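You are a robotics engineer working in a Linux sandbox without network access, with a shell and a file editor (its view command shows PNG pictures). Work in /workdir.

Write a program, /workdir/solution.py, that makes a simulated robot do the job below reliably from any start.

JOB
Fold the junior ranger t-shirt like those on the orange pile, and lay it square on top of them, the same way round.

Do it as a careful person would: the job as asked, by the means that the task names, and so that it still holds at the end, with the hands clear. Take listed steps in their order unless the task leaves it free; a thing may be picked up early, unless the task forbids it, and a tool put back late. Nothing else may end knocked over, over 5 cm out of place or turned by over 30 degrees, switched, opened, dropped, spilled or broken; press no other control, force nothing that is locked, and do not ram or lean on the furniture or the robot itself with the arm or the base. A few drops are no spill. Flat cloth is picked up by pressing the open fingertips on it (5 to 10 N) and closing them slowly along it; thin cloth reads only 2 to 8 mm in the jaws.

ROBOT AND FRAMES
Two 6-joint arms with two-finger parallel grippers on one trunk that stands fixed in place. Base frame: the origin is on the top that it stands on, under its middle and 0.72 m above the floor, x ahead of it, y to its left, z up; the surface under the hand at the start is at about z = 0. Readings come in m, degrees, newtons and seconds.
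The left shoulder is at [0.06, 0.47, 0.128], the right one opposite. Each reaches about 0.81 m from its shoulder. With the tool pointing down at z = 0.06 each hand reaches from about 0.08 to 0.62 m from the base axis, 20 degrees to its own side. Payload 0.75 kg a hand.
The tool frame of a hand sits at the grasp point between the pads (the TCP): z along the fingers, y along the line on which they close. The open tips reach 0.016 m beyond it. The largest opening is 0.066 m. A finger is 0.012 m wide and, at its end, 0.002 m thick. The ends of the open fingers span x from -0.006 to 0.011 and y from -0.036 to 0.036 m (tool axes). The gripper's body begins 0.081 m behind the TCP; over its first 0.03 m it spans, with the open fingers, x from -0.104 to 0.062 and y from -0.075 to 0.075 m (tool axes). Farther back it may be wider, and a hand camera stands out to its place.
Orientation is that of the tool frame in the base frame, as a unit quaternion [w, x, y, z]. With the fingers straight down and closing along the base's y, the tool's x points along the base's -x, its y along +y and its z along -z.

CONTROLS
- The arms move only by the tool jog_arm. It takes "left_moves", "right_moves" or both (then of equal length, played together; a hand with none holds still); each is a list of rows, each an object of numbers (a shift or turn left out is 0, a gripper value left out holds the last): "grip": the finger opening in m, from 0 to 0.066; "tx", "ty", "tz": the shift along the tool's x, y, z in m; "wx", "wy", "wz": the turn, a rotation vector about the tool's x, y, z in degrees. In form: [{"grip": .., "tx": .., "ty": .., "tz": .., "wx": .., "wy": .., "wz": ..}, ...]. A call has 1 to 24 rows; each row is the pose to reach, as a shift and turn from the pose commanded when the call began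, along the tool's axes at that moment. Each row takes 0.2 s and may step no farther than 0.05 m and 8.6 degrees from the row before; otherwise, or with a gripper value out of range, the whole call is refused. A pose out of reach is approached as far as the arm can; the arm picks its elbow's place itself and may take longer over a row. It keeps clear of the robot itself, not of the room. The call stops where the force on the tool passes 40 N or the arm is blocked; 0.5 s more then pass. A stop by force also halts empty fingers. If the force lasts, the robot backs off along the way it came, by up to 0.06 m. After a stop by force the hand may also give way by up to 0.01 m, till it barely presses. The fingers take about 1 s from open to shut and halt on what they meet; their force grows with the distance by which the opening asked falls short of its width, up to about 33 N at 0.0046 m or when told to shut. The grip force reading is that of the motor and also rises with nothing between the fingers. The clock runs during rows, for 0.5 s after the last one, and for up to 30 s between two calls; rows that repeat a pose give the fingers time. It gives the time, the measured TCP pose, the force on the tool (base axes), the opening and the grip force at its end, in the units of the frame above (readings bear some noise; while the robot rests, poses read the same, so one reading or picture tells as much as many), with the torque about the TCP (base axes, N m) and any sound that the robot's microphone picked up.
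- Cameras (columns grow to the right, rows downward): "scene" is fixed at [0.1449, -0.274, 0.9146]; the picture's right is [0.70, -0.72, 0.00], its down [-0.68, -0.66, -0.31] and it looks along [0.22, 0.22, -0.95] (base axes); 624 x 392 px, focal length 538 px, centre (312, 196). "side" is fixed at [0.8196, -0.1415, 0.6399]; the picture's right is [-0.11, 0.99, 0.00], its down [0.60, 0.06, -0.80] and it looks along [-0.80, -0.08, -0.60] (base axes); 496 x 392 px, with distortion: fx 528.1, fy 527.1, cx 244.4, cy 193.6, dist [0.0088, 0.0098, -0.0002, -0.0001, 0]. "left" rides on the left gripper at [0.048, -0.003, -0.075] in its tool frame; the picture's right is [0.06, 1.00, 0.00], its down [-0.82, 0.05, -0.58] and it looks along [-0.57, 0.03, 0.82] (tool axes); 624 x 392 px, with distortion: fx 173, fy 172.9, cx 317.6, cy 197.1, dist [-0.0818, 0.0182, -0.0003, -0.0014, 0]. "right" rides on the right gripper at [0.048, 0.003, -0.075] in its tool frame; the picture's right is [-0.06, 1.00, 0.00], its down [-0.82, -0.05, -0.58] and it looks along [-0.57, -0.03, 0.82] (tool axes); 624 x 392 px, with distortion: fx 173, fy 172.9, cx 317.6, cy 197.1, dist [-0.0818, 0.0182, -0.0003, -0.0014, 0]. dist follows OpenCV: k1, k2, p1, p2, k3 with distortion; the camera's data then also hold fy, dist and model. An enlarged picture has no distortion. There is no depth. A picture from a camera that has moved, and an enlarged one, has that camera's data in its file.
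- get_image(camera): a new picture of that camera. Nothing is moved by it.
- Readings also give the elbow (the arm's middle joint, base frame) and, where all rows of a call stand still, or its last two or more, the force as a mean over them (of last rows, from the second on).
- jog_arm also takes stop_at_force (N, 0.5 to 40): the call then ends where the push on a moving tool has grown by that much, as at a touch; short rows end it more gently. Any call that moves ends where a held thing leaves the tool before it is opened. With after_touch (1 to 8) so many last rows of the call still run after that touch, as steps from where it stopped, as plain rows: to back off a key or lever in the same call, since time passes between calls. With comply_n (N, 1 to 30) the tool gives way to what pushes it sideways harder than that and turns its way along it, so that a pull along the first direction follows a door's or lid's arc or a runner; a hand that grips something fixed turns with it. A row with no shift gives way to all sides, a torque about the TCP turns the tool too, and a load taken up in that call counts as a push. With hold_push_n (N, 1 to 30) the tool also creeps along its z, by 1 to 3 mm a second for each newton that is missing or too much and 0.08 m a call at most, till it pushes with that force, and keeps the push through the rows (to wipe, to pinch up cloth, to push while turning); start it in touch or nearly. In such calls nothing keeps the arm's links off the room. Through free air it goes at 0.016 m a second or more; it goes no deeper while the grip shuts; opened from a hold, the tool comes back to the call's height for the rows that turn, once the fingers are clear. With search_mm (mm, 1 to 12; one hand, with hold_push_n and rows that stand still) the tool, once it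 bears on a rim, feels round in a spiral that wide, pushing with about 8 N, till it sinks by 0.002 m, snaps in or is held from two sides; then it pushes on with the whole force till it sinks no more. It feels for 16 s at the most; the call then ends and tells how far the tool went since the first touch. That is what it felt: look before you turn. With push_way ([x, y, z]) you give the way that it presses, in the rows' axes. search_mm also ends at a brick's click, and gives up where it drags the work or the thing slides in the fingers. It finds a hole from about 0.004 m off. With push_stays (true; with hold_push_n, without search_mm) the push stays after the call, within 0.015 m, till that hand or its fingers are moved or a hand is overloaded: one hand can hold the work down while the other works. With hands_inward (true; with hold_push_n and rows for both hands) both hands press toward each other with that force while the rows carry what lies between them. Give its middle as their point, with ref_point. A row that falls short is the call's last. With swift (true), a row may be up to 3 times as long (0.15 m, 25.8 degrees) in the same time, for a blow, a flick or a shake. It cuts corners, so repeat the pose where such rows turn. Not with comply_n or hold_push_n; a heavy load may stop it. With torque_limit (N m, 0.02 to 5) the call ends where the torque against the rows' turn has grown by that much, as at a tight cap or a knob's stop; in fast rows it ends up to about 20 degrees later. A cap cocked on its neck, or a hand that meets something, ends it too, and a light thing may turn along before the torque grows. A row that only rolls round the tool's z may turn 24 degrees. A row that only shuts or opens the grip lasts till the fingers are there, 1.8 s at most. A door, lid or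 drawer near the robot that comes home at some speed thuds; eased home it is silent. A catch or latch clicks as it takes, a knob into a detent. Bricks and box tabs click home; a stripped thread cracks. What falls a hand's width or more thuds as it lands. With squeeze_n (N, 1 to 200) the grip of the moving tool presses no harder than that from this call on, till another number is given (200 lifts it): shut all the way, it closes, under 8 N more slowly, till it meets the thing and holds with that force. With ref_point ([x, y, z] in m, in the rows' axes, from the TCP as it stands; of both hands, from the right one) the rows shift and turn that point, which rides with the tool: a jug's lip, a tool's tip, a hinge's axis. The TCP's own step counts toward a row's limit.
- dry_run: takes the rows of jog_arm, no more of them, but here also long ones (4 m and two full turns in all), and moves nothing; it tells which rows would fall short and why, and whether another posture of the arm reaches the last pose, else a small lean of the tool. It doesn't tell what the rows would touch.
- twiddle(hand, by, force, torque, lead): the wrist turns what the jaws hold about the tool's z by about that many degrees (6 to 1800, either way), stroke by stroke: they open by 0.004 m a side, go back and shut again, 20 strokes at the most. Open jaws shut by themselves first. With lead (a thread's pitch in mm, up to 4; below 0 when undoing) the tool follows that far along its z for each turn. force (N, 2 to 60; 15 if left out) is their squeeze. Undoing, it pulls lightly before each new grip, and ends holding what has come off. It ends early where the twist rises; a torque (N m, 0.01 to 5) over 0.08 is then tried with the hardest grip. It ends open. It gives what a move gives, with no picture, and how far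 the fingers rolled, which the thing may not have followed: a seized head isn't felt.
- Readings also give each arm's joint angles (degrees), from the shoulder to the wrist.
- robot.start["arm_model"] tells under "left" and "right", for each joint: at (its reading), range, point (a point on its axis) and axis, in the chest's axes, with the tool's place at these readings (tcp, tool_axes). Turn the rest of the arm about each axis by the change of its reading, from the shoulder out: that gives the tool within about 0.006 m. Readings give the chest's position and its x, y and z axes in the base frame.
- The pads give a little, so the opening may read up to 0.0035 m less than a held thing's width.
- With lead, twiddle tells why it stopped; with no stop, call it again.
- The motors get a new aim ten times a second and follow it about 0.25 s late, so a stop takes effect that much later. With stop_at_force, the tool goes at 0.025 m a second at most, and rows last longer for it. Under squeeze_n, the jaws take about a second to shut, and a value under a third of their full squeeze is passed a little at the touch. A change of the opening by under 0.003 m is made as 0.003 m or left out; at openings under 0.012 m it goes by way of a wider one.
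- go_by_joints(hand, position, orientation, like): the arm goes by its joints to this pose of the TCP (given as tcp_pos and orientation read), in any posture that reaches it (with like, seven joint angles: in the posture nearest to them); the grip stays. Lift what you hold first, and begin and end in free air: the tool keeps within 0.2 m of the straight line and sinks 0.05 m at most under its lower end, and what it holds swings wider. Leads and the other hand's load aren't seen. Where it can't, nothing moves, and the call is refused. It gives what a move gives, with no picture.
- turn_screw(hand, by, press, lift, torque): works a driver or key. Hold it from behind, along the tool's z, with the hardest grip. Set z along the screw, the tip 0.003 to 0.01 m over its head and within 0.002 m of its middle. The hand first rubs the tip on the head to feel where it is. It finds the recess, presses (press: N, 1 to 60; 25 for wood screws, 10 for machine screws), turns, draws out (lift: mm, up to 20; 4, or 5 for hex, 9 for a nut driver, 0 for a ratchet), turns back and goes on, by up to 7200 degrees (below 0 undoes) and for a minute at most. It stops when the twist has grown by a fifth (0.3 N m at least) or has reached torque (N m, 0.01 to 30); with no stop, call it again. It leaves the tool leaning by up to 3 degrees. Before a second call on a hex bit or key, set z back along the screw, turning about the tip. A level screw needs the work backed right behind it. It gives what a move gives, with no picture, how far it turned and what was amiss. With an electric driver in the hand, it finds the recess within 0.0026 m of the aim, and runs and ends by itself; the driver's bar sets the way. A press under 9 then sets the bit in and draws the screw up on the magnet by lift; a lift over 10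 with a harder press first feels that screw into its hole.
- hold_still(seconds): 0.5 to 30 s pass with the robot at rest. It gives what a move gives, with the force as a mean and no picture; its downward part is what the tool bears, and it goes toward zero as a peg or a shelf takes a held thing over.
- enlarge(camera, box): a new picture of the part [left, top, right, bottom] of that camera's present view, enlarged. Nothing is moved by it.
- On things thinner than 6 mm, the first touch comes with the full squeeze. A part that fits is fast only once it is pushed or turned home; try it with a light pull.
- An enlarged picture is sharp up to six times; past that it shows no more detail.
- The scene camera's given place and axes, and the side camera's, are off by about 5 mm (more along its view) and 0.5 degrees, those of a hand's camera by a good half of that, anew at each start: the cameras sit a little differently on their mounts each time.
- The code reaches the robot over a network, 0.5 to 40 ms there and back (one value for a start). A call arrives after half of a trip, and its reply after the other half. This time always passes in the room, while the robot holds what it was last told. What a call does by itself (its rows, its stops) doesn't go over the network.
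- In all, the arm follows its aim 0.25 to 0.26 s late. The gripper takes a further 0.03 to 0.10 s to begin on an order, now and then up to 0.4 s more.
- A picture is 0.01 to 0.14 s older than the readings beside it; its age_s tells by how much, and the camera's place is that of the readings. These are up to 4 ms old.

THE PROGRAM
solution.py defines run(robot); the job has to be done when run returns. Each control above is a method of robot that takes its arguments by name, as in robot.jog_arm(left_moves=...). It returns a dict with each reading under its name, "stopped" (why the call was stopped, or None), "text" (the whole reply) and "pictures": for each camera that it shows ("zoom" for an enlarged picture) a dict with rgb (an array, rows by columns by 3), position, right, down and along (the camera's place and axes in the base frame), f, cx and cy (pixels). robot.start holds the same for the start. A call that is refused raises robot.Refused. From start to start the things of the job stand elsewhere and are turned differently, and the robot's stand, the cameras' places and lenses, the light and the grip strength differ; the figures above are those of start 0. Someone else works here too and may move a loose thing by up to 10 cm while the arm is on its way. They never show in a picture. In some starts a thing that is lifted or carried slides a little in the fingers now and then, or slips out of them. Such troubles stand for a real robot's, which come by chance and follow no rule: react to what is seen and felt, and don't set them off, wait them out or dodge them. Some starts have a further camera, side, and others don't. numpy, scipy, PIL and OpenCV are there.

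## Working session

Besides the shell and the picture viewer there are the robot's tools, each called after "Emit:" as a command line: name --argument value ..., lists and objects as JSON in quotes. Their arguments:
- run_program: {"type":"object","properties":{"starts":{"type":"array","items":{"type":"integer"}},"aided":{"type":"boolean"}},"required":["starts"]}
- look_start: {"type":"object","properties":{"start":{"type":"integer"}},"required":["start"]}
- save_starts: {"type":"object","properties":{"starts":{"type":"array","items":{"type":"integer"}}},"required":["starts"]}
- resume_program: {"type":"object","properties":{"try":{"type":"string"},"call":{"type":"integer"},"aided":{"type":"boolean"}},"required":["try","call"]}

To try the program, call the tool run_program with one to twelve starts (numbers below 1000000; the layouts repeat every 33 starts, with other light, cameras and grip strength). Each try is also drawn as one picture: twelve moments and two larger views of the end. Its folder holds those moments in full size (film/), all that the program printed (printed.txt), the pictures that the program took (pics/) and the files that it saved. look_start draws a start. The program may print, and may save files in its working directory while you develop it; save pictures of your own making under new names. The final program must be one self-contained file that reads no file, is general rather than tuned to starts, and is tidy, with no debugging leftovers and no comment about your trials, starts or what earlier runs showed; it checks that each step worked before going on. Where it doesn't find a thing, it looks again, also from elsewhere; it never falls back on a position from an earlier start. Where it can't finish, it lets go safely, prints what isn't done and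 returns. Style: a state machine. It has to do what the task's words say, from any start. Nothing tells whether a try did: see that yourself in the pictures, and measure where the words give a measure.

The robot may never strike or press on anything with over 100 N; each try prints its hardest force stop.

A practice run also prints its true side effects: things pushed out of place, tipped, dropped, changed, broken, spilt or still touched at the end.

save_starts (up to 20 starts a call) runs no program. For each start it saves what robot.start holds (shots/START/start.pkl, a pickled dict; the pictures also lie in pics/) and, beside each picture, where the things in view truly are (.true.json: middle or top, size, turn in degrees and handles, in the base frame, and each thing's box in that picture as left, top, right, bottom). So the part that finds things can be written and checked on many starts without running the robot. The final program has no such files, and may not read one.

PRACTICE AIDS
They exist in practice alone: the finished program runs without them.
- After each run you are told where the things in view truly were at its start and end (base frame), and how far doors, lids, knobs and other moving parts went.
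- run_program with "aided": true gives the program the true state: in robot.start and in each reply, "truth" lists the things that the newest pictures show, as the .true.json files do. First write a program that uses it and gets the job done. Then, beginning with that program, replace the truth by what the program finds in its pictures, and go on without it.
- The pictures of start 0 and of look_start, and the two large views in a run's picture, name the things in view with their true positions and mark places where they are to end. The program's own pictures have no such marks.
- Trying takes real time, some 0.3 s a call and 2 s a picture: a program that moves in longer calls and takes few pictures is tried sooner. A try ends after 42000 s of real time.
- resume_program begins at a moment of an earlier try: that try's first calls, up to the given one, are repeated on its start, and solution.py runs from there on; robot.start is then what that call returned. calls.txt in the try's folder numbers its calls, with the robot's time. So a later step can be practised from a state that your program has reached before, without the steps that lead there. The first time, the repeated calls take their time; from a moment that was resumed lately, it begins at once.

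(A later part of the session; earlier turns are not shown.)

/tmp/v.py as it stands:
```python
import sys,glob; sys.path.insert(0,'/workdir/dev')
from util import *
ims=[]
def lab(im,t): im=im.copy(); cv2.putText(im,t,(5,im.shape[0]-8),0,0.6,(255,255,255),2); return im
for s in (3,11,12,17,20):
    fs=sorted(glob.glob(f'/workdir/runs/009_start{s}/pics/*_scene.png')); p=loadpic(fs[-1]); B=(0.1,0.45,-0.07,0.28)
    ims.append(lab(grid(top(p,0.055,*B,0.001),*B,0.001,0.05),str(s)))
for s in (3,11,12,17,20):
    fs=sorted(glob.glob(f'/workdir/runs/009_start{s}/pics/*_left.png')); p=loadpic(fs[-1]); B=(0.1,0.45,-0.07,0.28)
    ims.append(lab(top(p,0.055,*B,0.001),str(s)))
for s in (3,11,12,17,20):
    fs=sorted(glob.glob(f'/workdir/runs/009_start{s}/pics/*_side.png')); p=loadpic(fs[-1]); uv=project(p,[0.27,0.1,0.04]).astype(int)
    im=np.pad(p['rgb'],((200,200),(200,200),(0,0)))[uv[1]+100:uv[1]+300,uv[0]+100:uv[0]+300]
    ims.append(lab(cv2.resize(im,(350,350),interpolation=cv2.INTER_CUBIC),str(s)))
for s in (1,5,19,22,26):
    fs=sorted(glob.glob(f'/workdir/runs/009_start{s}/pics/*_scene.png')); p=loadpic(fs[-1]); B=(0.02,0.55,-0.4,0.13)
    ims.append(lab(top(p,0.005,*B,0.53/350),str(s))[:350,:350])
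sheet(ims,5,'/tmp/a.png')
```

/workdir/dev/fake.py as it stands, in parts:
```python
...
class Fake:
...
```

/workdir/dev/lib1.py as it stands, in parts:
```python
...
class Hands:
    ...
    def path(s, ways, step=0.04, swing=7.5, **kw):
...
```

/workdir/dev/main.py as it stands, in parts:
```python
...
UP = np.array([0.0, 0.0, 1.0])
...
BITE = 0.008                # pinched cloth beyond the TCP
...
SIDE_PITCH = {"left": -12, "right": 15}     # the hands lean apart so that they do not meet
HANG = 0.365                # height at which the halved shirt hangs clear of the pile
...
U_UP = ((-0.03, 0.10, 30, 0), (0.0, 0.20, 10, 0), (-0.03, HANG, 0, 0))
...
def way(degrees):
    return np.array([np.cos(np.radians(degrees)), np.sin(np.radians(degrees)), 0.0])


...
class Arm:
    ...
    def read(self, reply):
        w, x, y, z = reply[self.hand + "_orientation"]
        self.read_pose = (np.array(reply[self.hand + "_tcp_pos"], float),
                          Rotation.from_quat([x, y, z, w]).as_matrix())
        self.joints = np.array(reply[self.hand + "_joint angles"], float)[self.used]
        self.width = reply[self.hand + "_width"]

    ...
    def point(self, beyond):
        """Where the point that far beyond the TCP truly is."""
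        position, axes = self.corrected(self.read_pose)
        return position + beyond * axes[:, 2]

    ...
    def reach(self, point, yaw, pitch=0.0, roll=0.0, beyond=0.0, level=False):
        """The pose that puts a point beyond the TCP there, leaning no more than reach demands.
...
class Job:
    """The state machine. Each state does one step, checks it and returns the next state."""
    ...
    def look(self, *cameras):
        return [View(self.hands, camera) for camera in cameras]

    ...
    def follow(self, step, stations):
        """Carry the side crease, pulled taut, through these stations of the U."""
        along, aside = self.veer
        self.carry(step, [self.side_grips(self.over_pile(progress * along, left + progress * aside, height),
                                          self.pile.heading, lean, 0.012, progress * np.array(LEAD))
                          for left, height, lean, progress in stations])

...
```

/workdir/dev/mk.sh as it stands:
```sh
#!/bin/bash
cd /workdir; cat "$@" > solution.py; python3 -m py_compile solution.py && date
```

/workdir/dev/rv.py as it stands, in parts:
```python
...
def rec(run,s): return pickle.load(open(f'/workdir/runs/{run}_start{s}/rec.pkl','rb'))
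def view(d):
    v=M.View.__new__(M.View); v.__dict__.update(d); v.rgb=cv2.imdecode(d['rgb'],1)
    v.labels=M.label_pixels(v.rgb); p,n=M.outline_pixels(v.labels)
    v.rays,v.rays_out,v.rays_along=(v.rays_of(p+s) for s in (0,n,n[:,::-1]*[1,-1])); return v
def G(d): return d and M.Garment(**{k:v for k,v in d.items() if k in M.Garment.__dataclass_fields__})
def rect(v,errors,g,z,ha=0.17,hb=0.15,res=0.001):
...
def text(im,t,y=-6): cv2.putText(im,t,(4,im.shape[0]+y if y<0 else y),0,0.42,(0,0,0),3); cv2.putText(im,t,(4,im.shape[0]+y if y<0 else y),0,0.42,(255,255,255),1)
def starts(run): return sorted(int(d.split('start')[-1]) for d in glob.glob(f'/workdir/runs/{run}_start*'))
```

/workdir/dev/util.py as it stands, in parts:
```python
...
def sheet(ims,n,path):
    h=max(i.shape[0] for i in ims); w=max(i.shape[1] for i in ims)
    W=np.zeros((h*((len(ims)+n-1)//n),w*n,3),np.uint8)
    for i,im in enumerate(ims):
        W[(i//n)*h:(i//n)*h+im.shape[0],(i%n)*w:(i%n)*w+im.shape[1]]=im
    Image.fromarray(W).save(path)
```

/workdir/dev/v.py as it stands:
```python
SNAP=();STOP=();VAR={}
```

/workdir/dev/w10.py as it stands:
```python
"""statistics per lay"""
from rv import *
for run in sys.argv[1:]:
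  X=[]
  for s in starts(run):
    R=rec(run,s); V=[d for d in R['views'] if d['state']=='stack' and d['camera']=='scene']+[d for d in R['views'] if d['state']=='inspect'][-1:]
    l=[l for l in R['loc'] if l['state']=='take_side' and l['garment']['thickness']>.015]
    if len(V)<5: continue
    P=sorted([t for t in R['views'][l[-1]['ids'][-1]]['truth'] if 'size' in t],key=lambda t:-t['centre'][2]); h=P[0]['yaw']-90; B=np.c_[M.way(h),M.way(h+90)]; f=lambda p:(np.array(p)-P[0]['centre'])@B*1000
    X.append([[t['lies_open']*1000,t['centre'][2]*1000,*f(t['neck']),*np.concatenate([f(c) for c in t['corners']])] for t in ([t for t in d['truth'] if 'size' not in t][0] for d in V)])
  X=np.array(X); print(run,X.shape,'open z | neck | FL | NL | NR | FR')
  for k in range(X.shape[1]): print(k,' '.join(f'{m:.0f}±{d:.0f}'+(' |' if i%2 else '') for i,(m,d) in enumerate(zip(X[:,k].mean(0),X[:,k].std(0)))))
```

View /tmp/a.png

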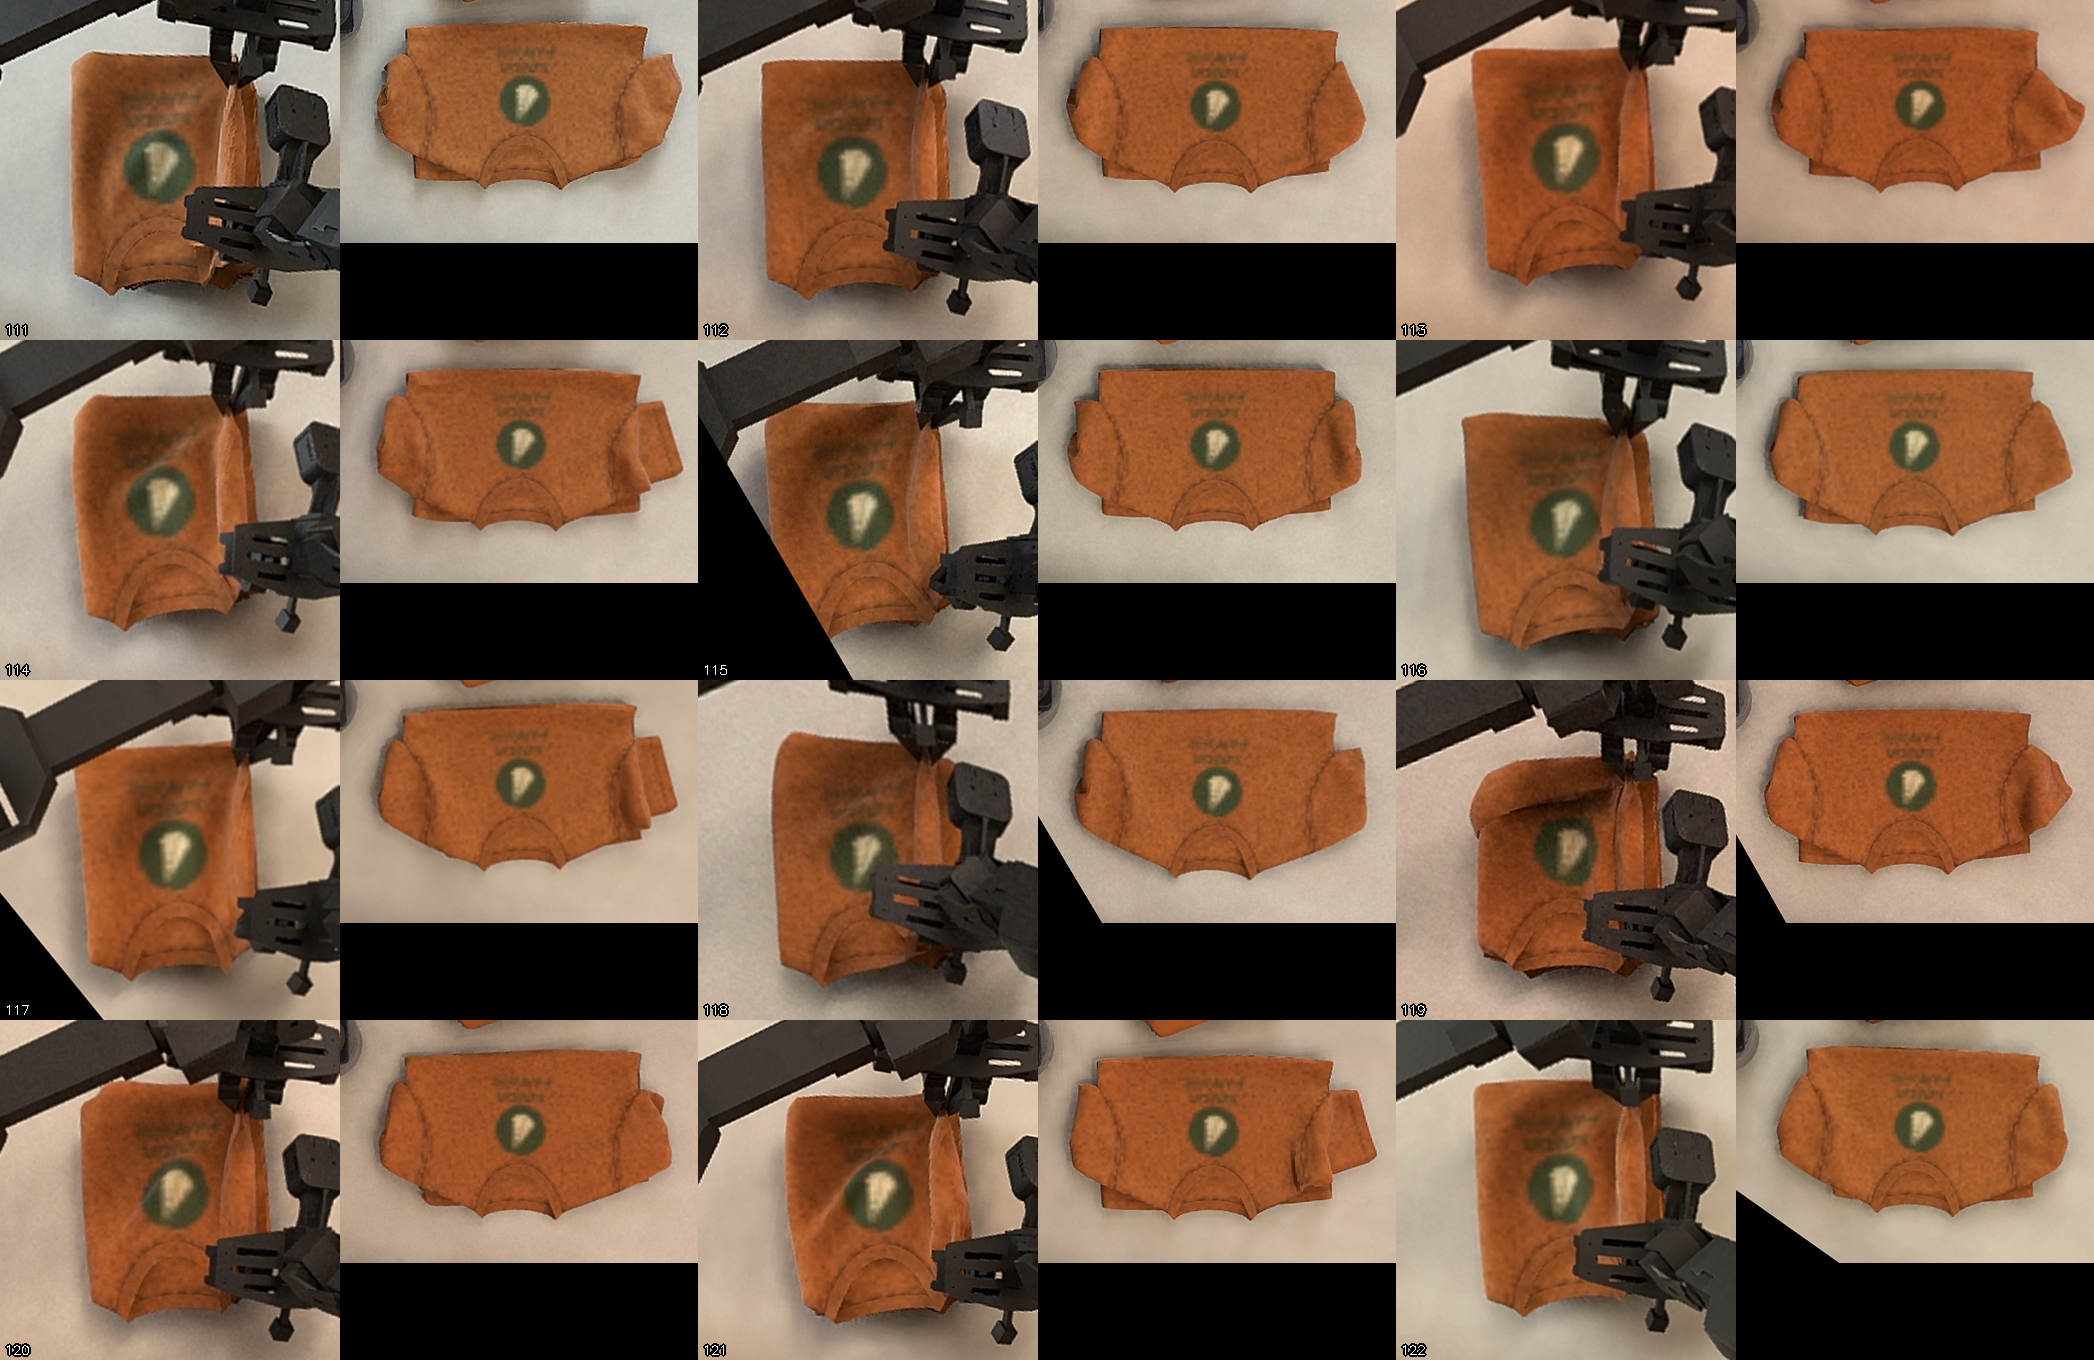

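```bash
cd /workdir/dev && cat > w18.py <<'E'
from rv import *
run=sys.argv[1]; ims=[]
for s in starts(run):
    R=rec(run,s); e=R['loc'][-1]['errors']
    a=[d for d in R['views'] if d['state'] in('stack','check_lay') and d['camera']=='scene']
    L=[l for l in R['loc'] if l['state']=='take_side']
    if not L or not a: continue
    g=G(L[0]['found']); row=[]
    for d in a:
        im,to=rect(view(d),e,g,0.058,0.135,0.115,0.0014); row.append(im)
    row=(row+[row[0]*0]*4)[:4]; o=np.hstack(row); text(o,f'{s} '+' '.join(f'{k[:3]}{v}' for k,v in (R['var'] or {}).items())); ims.append(o)
sheet(ims,3,f'/tmp/{run}.png')
E
for r in 016 017 018; do python3 w18.py $r; grep -h -A3 "^LAYS" ../runs/${r}_start*/solution.py | head -3 | cut -c1-330; done; python3 -c "
import cv2,numpy as np
I=[cv2.imread(f'/tmp/{r}.png') for r in ('016','017','018')]; w=max(i.shape[1] for i in I)
cv2.imwrite('/tmp/a.png',np.vstack([np.pad(i,((0,8),(0,w-i.shape[1]),(0,0))) for i in I]))"
```

```text
LAYS=[dict(path=PLAIN,ten=.008,pl=0),dict(path=PLAIN,ten=.022,pl=20),dict(path=LOW,ten=.014,pl=20),dict(path=DRAG,ten=.014,pl=20)]
def stack(s):
    _S['state']='stack'
LAYS=[dict(path=drag(0.16,0.157),ten=.014,pl=0,ds=.012,dz=.012),dict(path=drag(0.148,0.14),ten=.008,pl=0,ds=.012,dz=.028),
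      dict(path=LOW,ten=.010,pl=0,ds=.024,dz=.012),dict(path=drag(0.14,0.157),ten=.008,pl=0,ds=.028,dz=.012)]
def stack(s):
```

View /tmp/a.png

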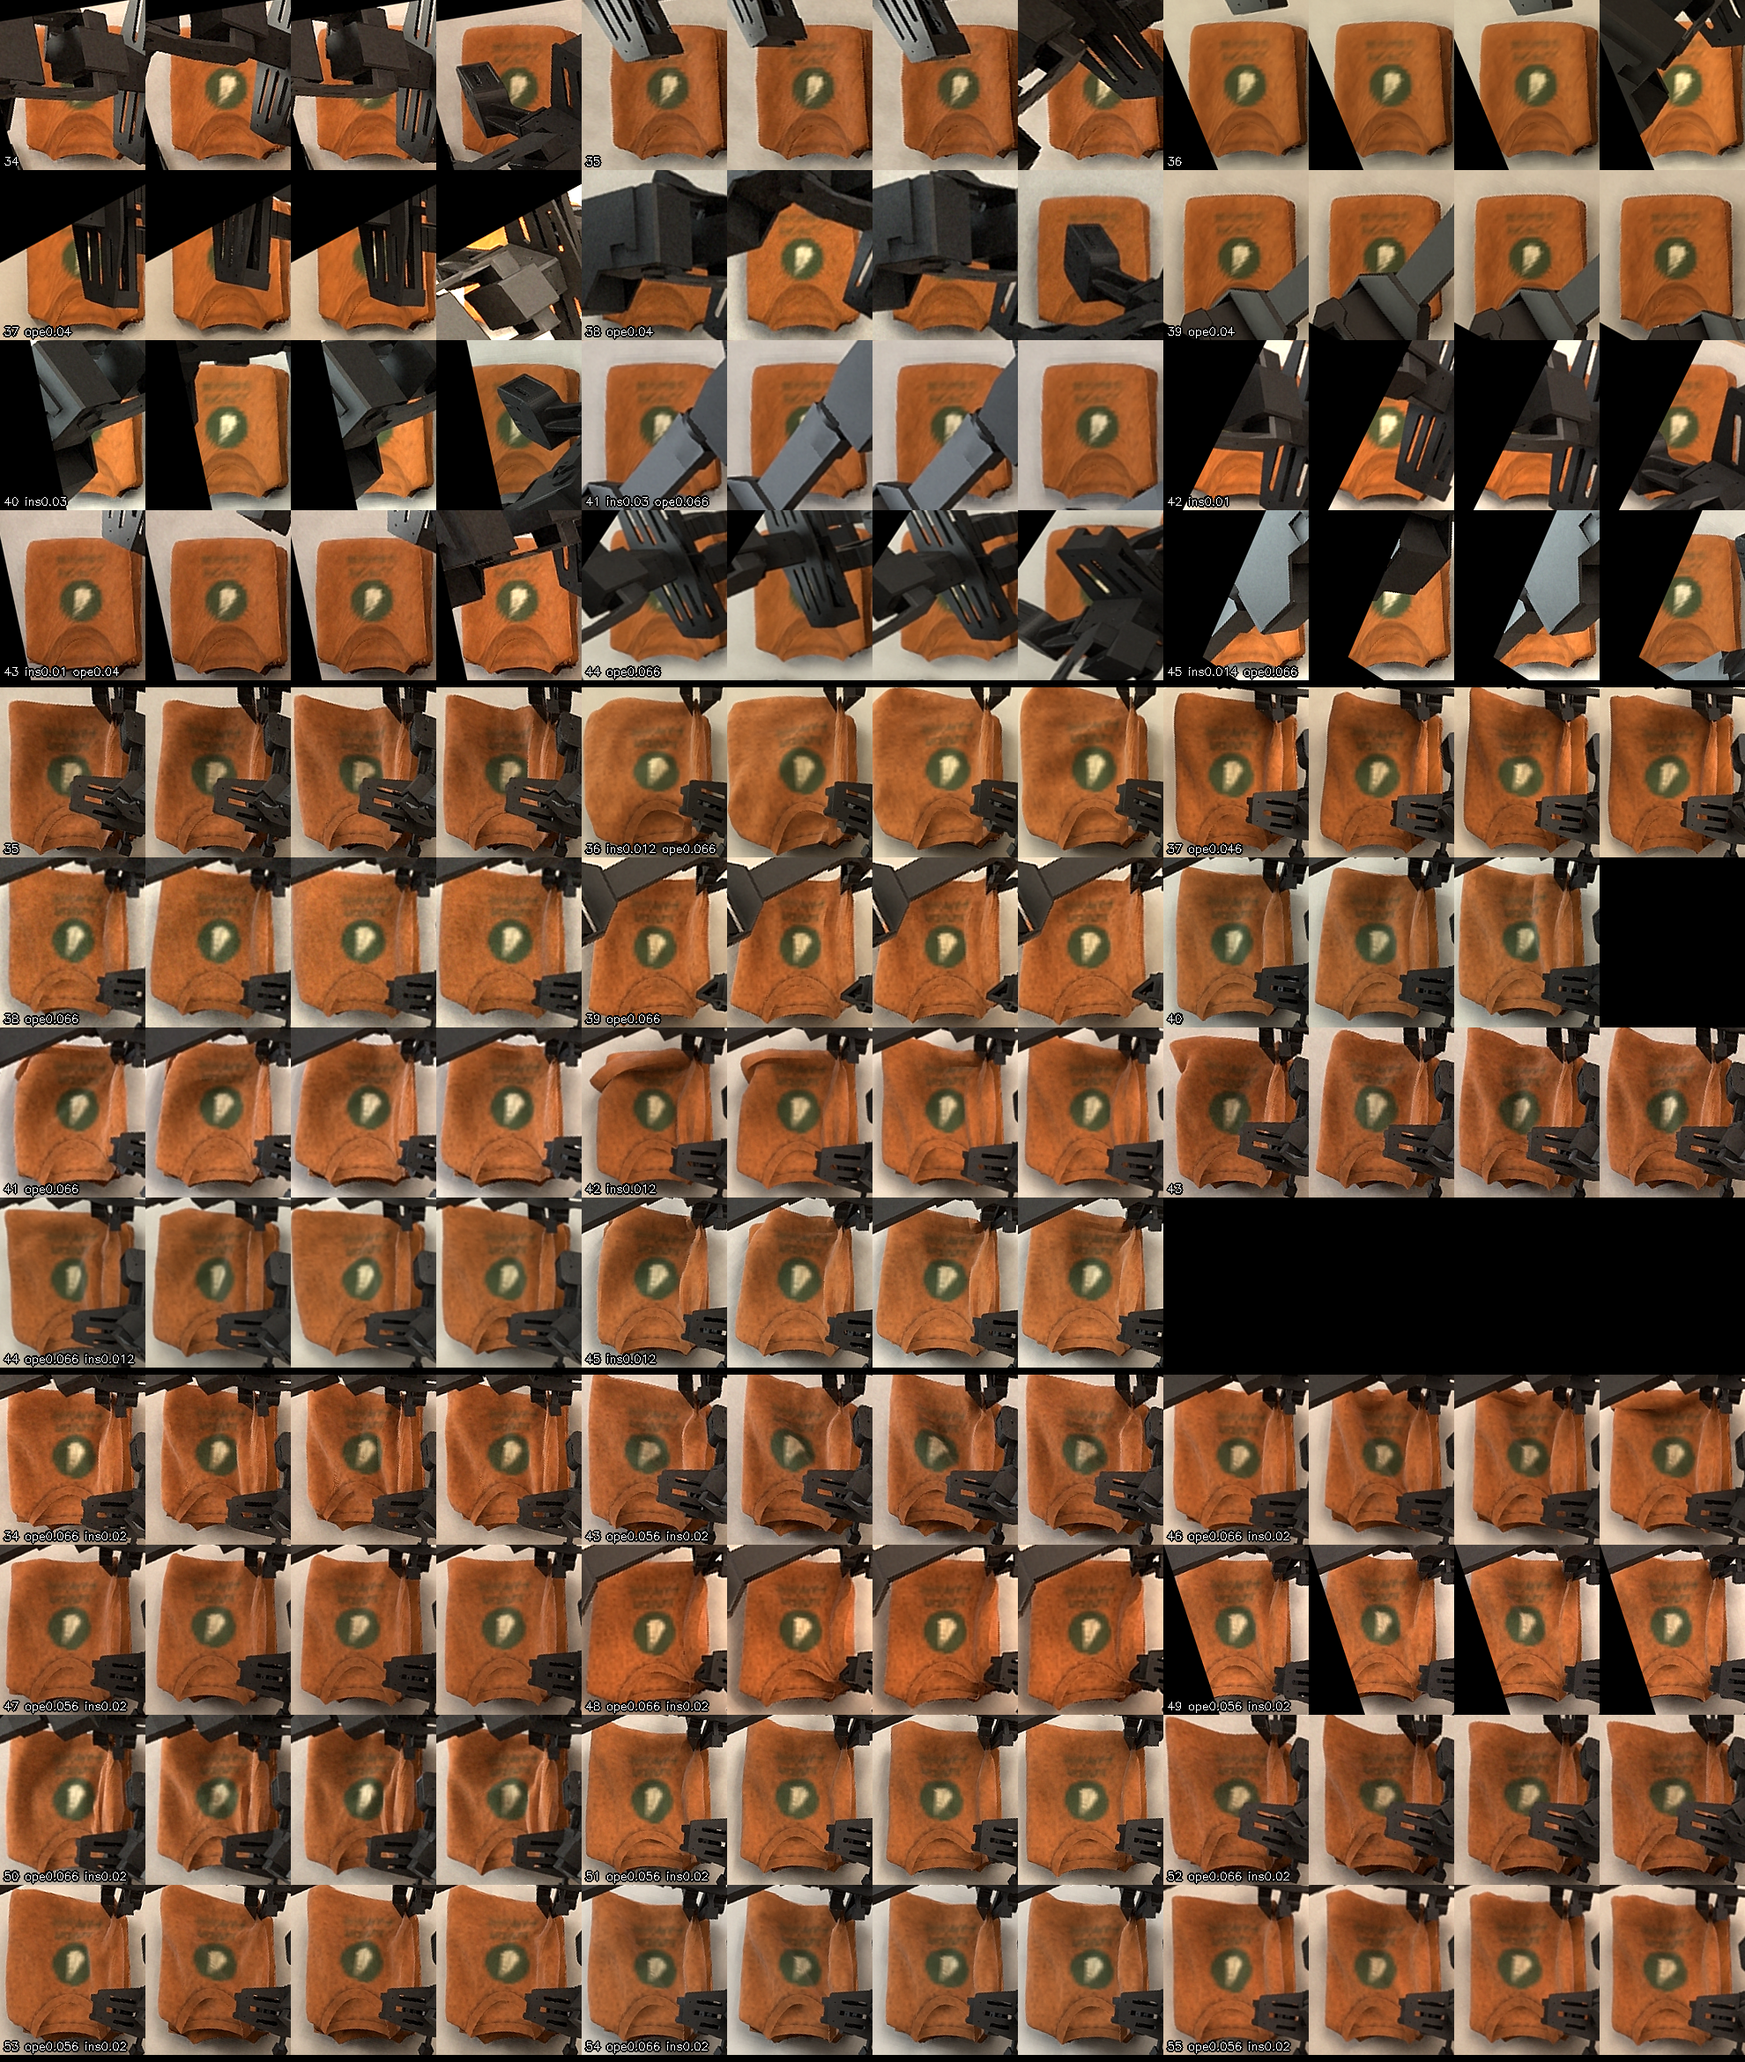

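```bash
cd /workdir/dev && cp main.py main_021.py && ./mk.sh dev/main.py dev/ids.py dev/v.py dev/h.py && cat > /tmp/q.py <<'E'
import sys,types,os; sys.path.insert(0,'/workdir/dev')
from fake import *
m=types.ModuleType('sol'); sys.modules['sol']=m; G=m.__dict__; exec(open('/workdir/solution.py').read(),G)
os.makedirs('/tmp/fake/q',exist_ok=True); os.chdir('/tmp/fake/q'); open('log.txt','w'); f=Fake(20,G); G['run'](f)
from scipy.spatial.transform import Rotation as R
for h in ('left','right'):
  T=[t for t in f.trace if t[1]==h and t[7] in('lift','lay')]
  for t in T[::3]:
    e=R.from_matrix(t[3]@np.diag([-1.,1,-1])).as_euler('yxz',degrees=True); print(h[0],t[7],t[2].round(3),'pitch %.0f roll %.0f yaw %.0f'%(-e[0],e[1],e[2]))
E
python3 /tmp/q.py; ./mk.sh dev/main.py
```

```text
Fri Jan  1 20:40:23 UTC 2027
Done: the shirt lies folded on the pile.
l lift [ 0.353 -0.052  0.095] pitch -13 roll -0 yaw 88
l lift [ 0.323 -0.031  0.19 ] pitch -13 roll -3 yaw 88
l lift [ 0.301 -0.018  0.287] pitch -18 roll -10 yaw 88
l lift [ 0.294 -0.013  0.374] pitch -26 roll -27 yaw 87
l lift [ 0.307 -0.003  0.409] pitch -23 roll -37 yaw 76
l lift [0.33  0.011 0.412] pitch -17 roll -40 yaw 56
l lift [0.349 0.022 0.412] pitch -12 roll -42 yaw 41
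l lift [0.366 0.032 0.412] pitch -6 roll -44 yaw 26
l lift [0.383 0.042 0.412] pitch -3 roll -48 yaw 12
l lay [0.392 0.006 0.411] pitch -3 roll -55 yaw 12
l lay [0.391 0.015 0.369] pitch -4 roll -45 yaw 12
l lay [0.381 0.053 0.317] pitch -7 roll -26 yaw 12
l lay [0.367 0.105 0.277] pitch -10 roll -8 yaw 12
l lay [0.353 0.16  0.251] pitch -11 roll 5 yaw 12
l lay [0.337 0.223 0.23 ] pitch -12 roll 14 yaw 12
l lay [0.32  0.289 0.212] pitch -12 roll 20 yaw 12
l lay [0.335 0.232 0.202] pitch -12 roll 20 yaw 12
l lay [0.35  0.184 0.183] pitch -11 roll 22 yaw 12
l lay [0.363 0.144 0.153] pitch -10 roll 23 yaw 12
l lay [0.37  0.115 0.123] pitch -7 roll 24 yaw 12
l lay [0.374 0.091 0.096] pitch -6 roll 22 yaw 12
l lay [0.378 0.068 0.079] pitch -7 roll 15 yaw 12
r lift [ 0.345 -0.224  0.095] pitch 15 roll 0 yaw 88
r lift [ 0.317 -0.209  0.19 ] pitch 15 roll 0 yaw 88
r lift [ 0.296 -0.196  0.287] pitch 15 roll 0 yaw 88
r lift [ 0.291 -0.193  0.375] pitch 15 roll 0 yaw 88
r lift [ 0.266 -0.175  0.411] pitch 15 roll 0 yaw 75
r lift [ 0.236 -0.138  0.414] pitch 15 roll 0 yaw 56
r lift [ 0.219 -0.096  0.414] pitch 18 roll 6 yaw 40
r lift [ 0.211 -0.052  0.414] pitch 20 roll 17 yaw 26
r lift [ 0.211 -0.004  0.413] pitch 20 roll 29 yaw 12
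r lay [ 0.217 -0.04   0.414] pitch 19 roll 22 yaw 12
r lay [ 0.215 -0.03   0.371] pitch 17 roll 13 yaw 12
r lay [0.205 0.007 0.317] pitch 15 roll 9 yaw 12
r lay [0.192 0.056 0.275] pitch 16 roll 13 yaw 12
r lay [0.178 0.107 0.248] pitch 17 roll 20 yaw 12
r lay [0.163 0.164 0.225] pitch 18 roll 32 yaw 12
r lay [0.147 0.223 0.204] pitch 18 roll 46 yaw 12
r lay [0.161 0.174 0.196] pitch 16 roll 32 yaw 12
r lay [0.174 0.135 0.18 ] pitch 15 roll 29 yaw 12
r lay [0.186 0.102 0.151] pitch 15 roll 40 yaw 12
r lay [0.193 0.076 0.121] pitch 14 roll 42 yaw 12
r lay [0.2   0.051 0.095] pitch 13 roll 39 yaw 12
r lay [0.206 0.026 0.078] pitch 12 roll 37 yaw 12
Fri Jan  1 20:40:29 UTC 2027
```

```bash
cd /workdir/dev && cat > v.py <<'E'
SNAP=();STOP=('return_pile',);VAR={}
K=dict(tw=0,ten=0)
def side_grips(self, point, yaw, lean=0, taut=0.008, lead=(0, 0)):
    span = np.linalg.norm(self.holds[0] - self.holds[1]); w=np.clip((point[2]-0.08)/0.06,0,1); taut+=w*K['ten']
    points = {"left": point + taut / 2 * way(yaw) + lead[0] * way(yaw + 90) + lead[1] * UP, "right": point - (span + taut / 2) * way(yaw)}
    return [arm.reach(points[hand], yaw+(w*K['tw'] if hand=='left' else 0), SIDE_PITCH[hand], lean, beyond=BITE) for hand, arm in self.hands.arms.items()]
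Job.side_grips=side_grips
_lay=Job.lay
def lay(s):
    for tw,ten in ((0,0),(-20,0),(0,0),(0,.012),(0,0),(15,0),(0,0)):
        K.update(tw=tw,ten=ten); s.follow(0.03,[(-0.14,HANG,0,0)]*3); s.look('left')
        try: s.look('side')
        except Exception: pass
    for n,(tw,ten) in enumerate(((0,0),(-18,0),(0,.010),(-12,.005))):
        K.update(tw=tw,ten=ten)
        if n: s.follow(0.035,U_UP)
        _lay(s); s.look('scene','left')
    return s.release
Job.lay=lay
E
./mk.sh dev/main.py dev/ids.py dev/v.py dev/h.py && python3 fake.py 20 13 9 | cut -c1-150
```

```text
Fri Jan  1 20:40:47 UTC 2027
Not done: the pile is not back in its place
Not done: the pile is not back in its place
Not done: the pile is not back in its place
20 t 206 last return_pile pushes 3 jump 27
    measure_pile 9.0 left [0.411 0.078 0.162] [  48.   36.   48.    1.   95. -109.] miss 0.000 jump 27 low 0.241
13 t 209 last return_pile pushes 3 jump 27
    measure_pile 9.0 left [0.411 0.078 0.162] [  48.   36.   48.    1.   95. -109.] miss 0.000 jump 27 low 0.241
9 t 208 last return_pile pushes 3 jump 28
    measure_pile 9.0 left [0.411 0.078 0.163] [  48.   37.   48.    1.   95. -109.] miss 0.000 jump 28 low 0.241
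```

Emit:
run_program --starts '[119,46,42,41,118,121,114,115,120,111,70,53]' --aided true

```text
start 119: the program ran to its end; ended at 224 s after 154 calls; force stops 0; side effects: ranger pile was pushed out of place; picture: runs/022_start119/film.png
truly, at the start (base frame, m): orange t-shirt middle [0.264, -0.101, 0.002], its own corners (two of the hem, then the upper outer ends) [[0.525, -0.216, 0.002], [0.456, 0.11, 0.002], [0.099, 0.122, 0.003], [0.204, -0.372, 0.003]], the middle of its top edge [0.066, -0.143, 0.002], 100% lying open; folded orange t-shirt middle [0.306, 0.282, 0.031], turned 105.0 degrees; folded orange t-shirt middle [0.307, 0.273, 0.01], turned 103.0 degrees
truly, at the end (base frame, m): orange t-shirt middle [0.26, 0.121, 0.053], its own corners (two of the hem, then the upper outer ends) [[0.17, 0.06, 0.043], [0.167, 0.109, 0.043], [0.245, 0.063, 0.043], [0.218, 0.146, 0.051]], the middle of its top edge [0.15, 0.092, 0.048], 28% lying open; folded orange t-shirt middle [0.254, 0.113, 0.031], turned 103.0 degrees; folded orange t-shirt middle [0.254, 0.111, 0.01], turned 102.0 degrees
Not done: the pile is not back in its place

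start 46: the program ran to its end; ended at 241 s after 158 calls; force stops 0; side effects: ranger pile was pushed out of place; picture: runs/022_start46/film.png
truly, at the start (base frame, m): orange t-shirt middle [0.264, -0.101, 0.002], its own corners (two of the hem, then the upper outer ends) [[0.525, -0.216, 0.002], [0.456, 0.11, 0.002], [0.099, 0.122, 0.003], [0.204, -0.372, 0.003]], the middle of its top edge [0.066, -0.143, 0.002], 100% lying open; folded orange t-shirt middle [0.358, 0.368, 0.031], turned 93.0 degrees; folded orange t-shirt middle [0.358, 0.363, 0.01], turned 90.0 degrees
truly, at the end (base frame, m): orange t-shirt middle [0.267, 0.121, 0.053], its own corners (two of the hem, then the upper outer ends) [[0.182, 0.087, 0.043], [0.181, 0.122, 0.043], [0.251, 0.056, 0.043], [0.223, 0.155, 0.052]], the middle of its top edge [0.154, 0.103, 0.043], 28% lying open; folded orange t-shirt middle [0.258, 0.116, 0.031], turned 102.0 degrees; folded orange t-shirt middle [0.256, 0.113, 0.01], turned 101.0 degrees
Not done: the pile is not back in its place

start 42: the program ran to its end; ended at 226 s after 154 calls; force stops 0; side effects: ranger pile was pushed out of place; picture: runs/022_start42/film.png
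truly, at the start (base frame, m): orange t-shirt middle [0.264, -0.101, 0.002], its own corners (two of the hem, then the upper outer ends) [[0.525, -0.216, 0.002], [0.456, 0.11, 0.002], [0.099, 0.122, 0.003], [0.204, -0.372, 0.003]], the middle of its top edge [0.066, -0.143, 0.002], 100% lying open; folded orange t-shirt middle [0.361, 0.287, 0.031], turned 110.0 degrees; folded orange t-shirt middle [0.363, 0.282, 0.01], turned 107.0 degrees
truly, at the end (base frame, m): orange t-shirt middle [0.265, 0.122, 0.052], its own corners (two of the hem, then the upper outer ends) [[0.174, 0.07, 0.043], [0.174, 0.117, 0.043], [0.245, 0.059, 0.043], [0.231, 0.163, 0.051]], the middle of its top edge [0.154, 0.094, 0.046], 28% lying open; folded orange t-shirt middle [0.258, 0.113, 0.031], turned 103.0 degrees; folded orange t-shirt middle [0.257, 0.11, 0.01], turned 102.0 degrees
Not done: the pile is not back in its place

start 41: the program ran to its end; ended at 220 s after 149 calls; force stops 0; side effects: ranger pile was pushed out of place; picture: runs/022_start41/film.png
truly, at the start (base frame, m): orange t-shirt middle [0.264, -0.101, 0.002], its own corners (two of the hem, then the upper outer ends) [[0.525, -0.216, 0.002], [0.456, 0.11, 0.002], [0.099, 0.122, 0.003], [0.204, -0.372, 0.003]], the middle of its top edge [0.066, -0.143, 0.002], 100% lying open; folded orange t-shirt middle [0.36, 0.339, 0.031], turned 79.0 degrees; folded orange t-shirt middle [0.362, 0.34, 0.01], turned 77.0 degrees
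truly, at the end (base frame, m): orange t-shirt middle [0.28, 0.122, 0.052], its own corners (two of the hem, then the upper outer ends) [[0.19, 0.088, 0.043], [0.177, 0.113, 0.043], [0.26, 0.067, 0.043], [0.253, 0.164, 0.051]], the middle of its top edge [0.172, 0.088, 0.05], 29% lying open; folded orange t-shirt middle [0.277, 0.118, 0.031], turned 104.0 degrees; folded orange t-shirt middle [0.276, 0.116, 0.01], turned 104.0 degrees
Not done: the pile is not back in its place

start 118: the program ran to its end; ended at 228 s after 154 calls; force stops 0; side effects: ranger pile was pushed out of place; picture: runs/022_start118/film.png
truly, at the start (base frame, m): orange t-shirt middle [0.264, -0.101, 0.002], its own corners (two of the hem, then the upper outer ends) [[0.525, -0.216, 0.002], [0.456, 0.11, 0.002], [0.099, 0.122, 0.003], [0.204, -0.372, 0.003]], the middle of its top edge [0.066, -0.143, 0.002], 100% lying open; folded orange t-shirt middle [0.343, 0.284, 0.031], turned 111.0 degrees; folded orange t-shirt middle [0.346, 0.28, 0.01], turned 108.0 degrees
truly, at the end (base frame, m): orange t-shirt middle [0.262, 0.123, 0.052], its own corners (two of the hem, then the upper outer ends) [[0.18, 0.083, 0.043], [0.175, 0.118, 0.043], [0.255, 0.068, 0.043], [0.216, 0.158, 0.051]], the middle of its top edge [0.146, 0.094, 0.043], 29% lying open; folded orange t-shirt middle [0.256, 0.115, 0.031], turned 104.0 degrees; folded orange t-shirt middle [0.256, 0.114, 0.01], turned 103.0 degrees
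Not done: the pile is not back in its place

start 121: the program ran to its end; ended at 224 s after 154 calls; force stops 0; side effects: ranger pile was pushed out of place; picture: runs/022_start121/film.png
truly, at the start (base frame, m): orange t-shirt middle [0.264, -0.101, 0.002], its own corners (two of the hem, then the upper outer ends) [[0.525, -0.216, 0.002], [0.456, 0.11, 0.002], [0.099, 0.122, 0.003], [0.204, -0.372, 0.003]], the middle of its top edge [0.066, -0.143, 0.002], 100% lying open; folded orange t-shirt middle [0.318, 0.295, 0.031], turned 104.0 degrees; folded orange t-shirt middle [0.319, 0.286, 0.01], turned 101.0 degrees
truly, at the end (base frame, m): orange t-shirt middle [0.266, 0.117, 0.052], its own corners (two of the hem, then the upper outer ends) [[0.175, 0.069, 0.043], [0.18, 0.096, 0.043], [0.263, 0.059, 0.043], [0.225, 0.145, 0.051]], the middle of its top edge [0.157, 0.088, 0.047], 28% lying open; folded orange t-shirt middle [0.256, 0.111, 0.031], turned 105.0 degrees; folded orange t-shirt middle [0.257, 0.111, 0.01], turned 104.0 degrees
Not done: the pile is not back in its place

start 114: the program ran to its end; ended at 204 s after 140 calls; force stops 0; side effects: ranger pile was pushed out of place; picture: runs/022_start114/film.png
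truly, at the start (base frame, m): orange t-shirt middle [0.264, -0.101, 0.002], its own corners (two of the hem, then the upper outer ends) [[0.525, -0.216, 0.002], [0.456, 0.11, 0.002], [0.099, 0.122, 0.003], [0.204, -0.372, 0.003]], the middle of its top edge [0.066, -0.143, 0.002], 100% lying open; folded orange t-shirt middle [0.29, 0.304, 0.031], turned 71.0 degrees; folded orange t-shirt middle [0.292, 0.298, 0.01], turned 69.0 degrees
truly, at the end (base frame, m): orange t-shirt middle [0.278, 0.129, 0.052], its own corners (two of the hem, then the upper outer ends) [[0.193, 0.085, 0.043], [0.168, 0.127, 0.043], [0.26, 0.066, 0.043], [0.251, 0.172, 0.051]], the middle of its top edge [0.17, 0.098, 0.048], 28% lying open; folded orange t-shirt middle [0.278, 0.121, 0.031], turned 104.0 degrees; folded orange t-shirt middle [0.276, 0.12, 0.01], turned 104.0 degrees
Not done: the pile is not back in its place

start 115: the program ran to its end; ended at 222 s after 156 calls; force stops 0; side effects: ranger pile was pushed out of place; picture: runs/022_start115/film.png
truly, at the start (base frame, m): orange t-shirt middle [0.264, -0.101, 0.002], its own corners (two of the hem, then the upper outer ends) [[0.525, -0.216, 0.002], [0.456, 0.11, 0.002], [0.099, 0.122, 0.003], [0.204, -0.372, 0.003]], the middle of its top edge [0.066, -0.143, 0.002], 100% lying open; folded orange t-shirt middle [0.338, 0.371, 0.031], turned 71.0 degrees; folded orange t-shirt middle [0.34, 0.365, 0.01], turned 68.0 degrees
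truly, at the end (base frame, m): orange t-shirt middle [0.261, 0.129, 0.053], its own corners (two of the hem, then the upper outer ends) [[0.18, 0.094, 0.043], [0.174, 0.116, 0.043], [0.226, 0.068, 0.043], [0.244, 0.17, 0.056]], the middle of its top edge [0.154, 0.094, 0.043], 28% lying open; folded orange t-shirt middle [0.254, 0.123, 0.031], turned 103.0 degrees; folded orange t-shirt middle [0.252, 0.119, 0.01], turned 103.0 degrees
Not done: the pile is not back in its place

start 120: the program ran to its end; ended at 230 s after 156 calls; force stops 0; side effects: ranger pile was pushed out of place; picture: runs/022_start120/film.png
truly, at the start (base frame, m): orange t-shirt middle [0.264, -0.101, 0.002], its own corners (two of the hem, then the upper outer ends) [[0.525, -0.216, 0.002], [0.456, 0.11, 0.002], [0.099, 0.122, 0.003], [0.204, -0.372, 0.003]], the middle of its top edge [0.066, -0.143, 0.002], 100% lying open; folded orange t-shirt middle [0.38, 0.366, 0.031], turned 96.0 degrees; folded orange t-shirt middle [0.38, 0.359, 0.01], turned 94.0 degrees
truly, at the end (base frame, m): orange t-shirt middle [0.259, 0.122, 0.052], its own corners (two of the hem, then the upper outer ends) [[0.179, 0.096, 0.043], [0.165, 0.114, 0.043], [0.254, 0.056, 0.043], [0.212, 0.154, 0.051]], the middle of its top edge [0.142, 0.099, 0.041], 28% lying open; folded orange t-shirt middle [0.26, 0.117, 0.031], turned 103.0 degrees; folded orange t-shirt middle [0.259, 0.115, 0.01], turned 103.0 degrees
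Not done: the pile is not back in its place

start 111: the program ran to its end; ended at 227 s after 157 calls; force stops 0; side effects: ranger pile was pushed out of place; picture: runs/022_start111/film.png
truly, at the start (base frame, m): orange t-shirt middle [0.264, -0.101, 0.002], its own corners (two of the hem, then the upper outer ends) [[0.525, -0.216, 0.002], [0.456, 0.11, 0.002], [0.099, 0.122, 0.003], [0.204, -0.372, 0.003]], the middle of its top edge [0.066, -0.143, 0.002], 100% lying open; folded orange t-shirt middle [0.335, 0.38, 0.031], turned 92.0 degrees; folded orange t-shirt middle [0.336, 0.377, 0.01], turned 89.0 degrees
truly, at the end (base frame, m): orange t-shirt middle [0.262, 0.122, 0.052], its own corners (two of the hem, then the upper outer ends) [[0.176, 0.087, 0.043], [0.178, 0.115, 0.043], [0.237, 0.062, 0.043], [0.231, 0.164, 0.051]], the middle of its top edge [0.149, 0.095, 0.043], 29% lying open; folded orange t-shirt middle [0.253, 0.113, 0.031], turned 101.0 degrees; folded orange t-shirt middle [0.252, 0.11, 0.01], turned 101.0 degrees
Not done: the pile is not back in its place

start 70: the program ran to its end; ended at 222 s after 156 calls; force stops 0; side effects: ranger pile was pushed out of place; picture: runs/022_start70/film.png
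truly, at the start (base frame, m): orange t-shirt middle [0.264, -0.101, 0.002], its own corners (two of the hem, then the upper outer ends) [[0.525, -0.216, 0.002], [0.456, 0.11, 0.002], [0.099, 0.122, 0.003], [0.204, -0.372, 0.003]], the middle of its top edge [0.066, -0.143, 0.002], 100% lying open; folded orange t-shirt middle [0.335, 0.336, 0.031], turned 100.0 degrees; folded orange t-shirt middle [0.335, 0.326, 0.01], turned 98.0 degrees
truly, at the end (base frame, m): orange t-shirt middle [0.26, 0.124, 0.052], its own corners (two of the hem, then the upper outer ends) [[0.18, 0.1, 0.047], [0.174, 0.11, 0.043], [0.231, 0.052, 0.043], [0.22, 0.167, 0.051]], the middle of its top edge [0.147, 0.093, 0.042], 29% lying open; folded orange t-shirt middle [0.258, 0.114, 0.031], turned 104.0 degrees; folded orange t-shirt middle [0.258, 0.112, 0.01], turned 103.0 degrees
Not done: the pile is not back in its place

start 53: the program ran to its end; ended at 223 s after 154 calls; force stops 0; side effects: ranger pile was pushed out of place; picture: runs/022_start53/film.png
truly, at the start (base frame, m): orange t-shirt middle [0.264, -0.101, 0.002], its own corners (two of the hem, then the upper outer ends) [[0.525, -0.216, 0.002], [0.456, 0.11, 0.002], [0.099, 0.122, 0.003], [0.204, -0.372, 0.003]], the middle of its top edge [0.066, -0.143, 0.002], 100% lying open; folded orange t-shirt middle [0.306, 0.282, 0.031], turned 105.0 degrees; folded orange t-shirt middle [0.307, 0.273, 0.01], turned 103.0 degrees
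truly, at the end (base frame, m): orange t-shirt middle [0.268, 0.122, 0.051], its own corners (two of the hem, then the upper outer ends) [[0.172, 0.077, 0.043], [0.175, 0.122, 0.043], [0.264, 0.075, 0.043], [0.235, 0.163, 0.051]], the middle of its top edge [0.156, 0.097, 0.049], 29% lying open; folded orange t-shirt middle [0.253, 0.113, 0.031], turned 103.0 degrees; folded orange t-shirt middle [0.252, 0.11, 0.01], turned 102.0 degrees
Not done: the pile is not back in its place
```

```bash
cd /workdir/dev && cat > w19.py <<'E'
from rv import *
run=sys.argv[1]; ims=[]
for s in starts(run):
    R=rec(run,s); V=[d for d in R['views'] if d['state']=='lay' and d['camera']=='left'][:7]; row=[]
    for d in V:
        im=cv2.imdecode(d['rgb'],1)[0:230,270:560]; im=np.clip(im*(230/np.percentile(im,97)),0,255).astype(np.uint8); row.append(cv2.resize(im,None,fx=.75,fy=.72))
    o=np.hstack(row); text(o,str(s)); ims.append(o)
sheet(ims,1,'/tmp/a.png')
E
python3 w19.py 022; sed -i "s/in('stack','check_lay')/in('stack','lay','check_lay')/; s/0.135,0.115,0.0014/0.135,0.115,0.001/; s/sheet(ims,3/sheet(ims,2/" w18.py; python3 w18.py 022; sed -i "s/d\['state'\]=='stack'/d['state']=='lay'/" w10.py; python3 w10.py 022
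```

```text
022 (12, 5, 12) open z | neck | FL | NL | NR | FR
0 258±4 56±1 | -108±6 -3±4 | 99±8 90±5 | -104±9 87±3 | -108±10 -65±11 | 106±3 -70±4 |
1 261±5 56±1 | -107±5 -2±5 | 101±7 93±4 | -102±8 92±4 | -109±8 -63±12 | 106±3 -70±4 |
2 261±5 56±1 | -108±5 -3±5 | 101±7 91±5 | -103±8 91±3 | -110±8 -63±11 | 107±4 -69±3 |
3 262±6 56±1 | -108±6 -1±4 | 102±8 91±3 | -101±9 94±4 | -109±10 -64±11 | 105±3 -69±3 |
4 284±5 52±1 | -107±5 4±4 | 101±8 94±3 | -102±9 97±4 | -95±6 -89±4 | 104±4 -80±5 |
```

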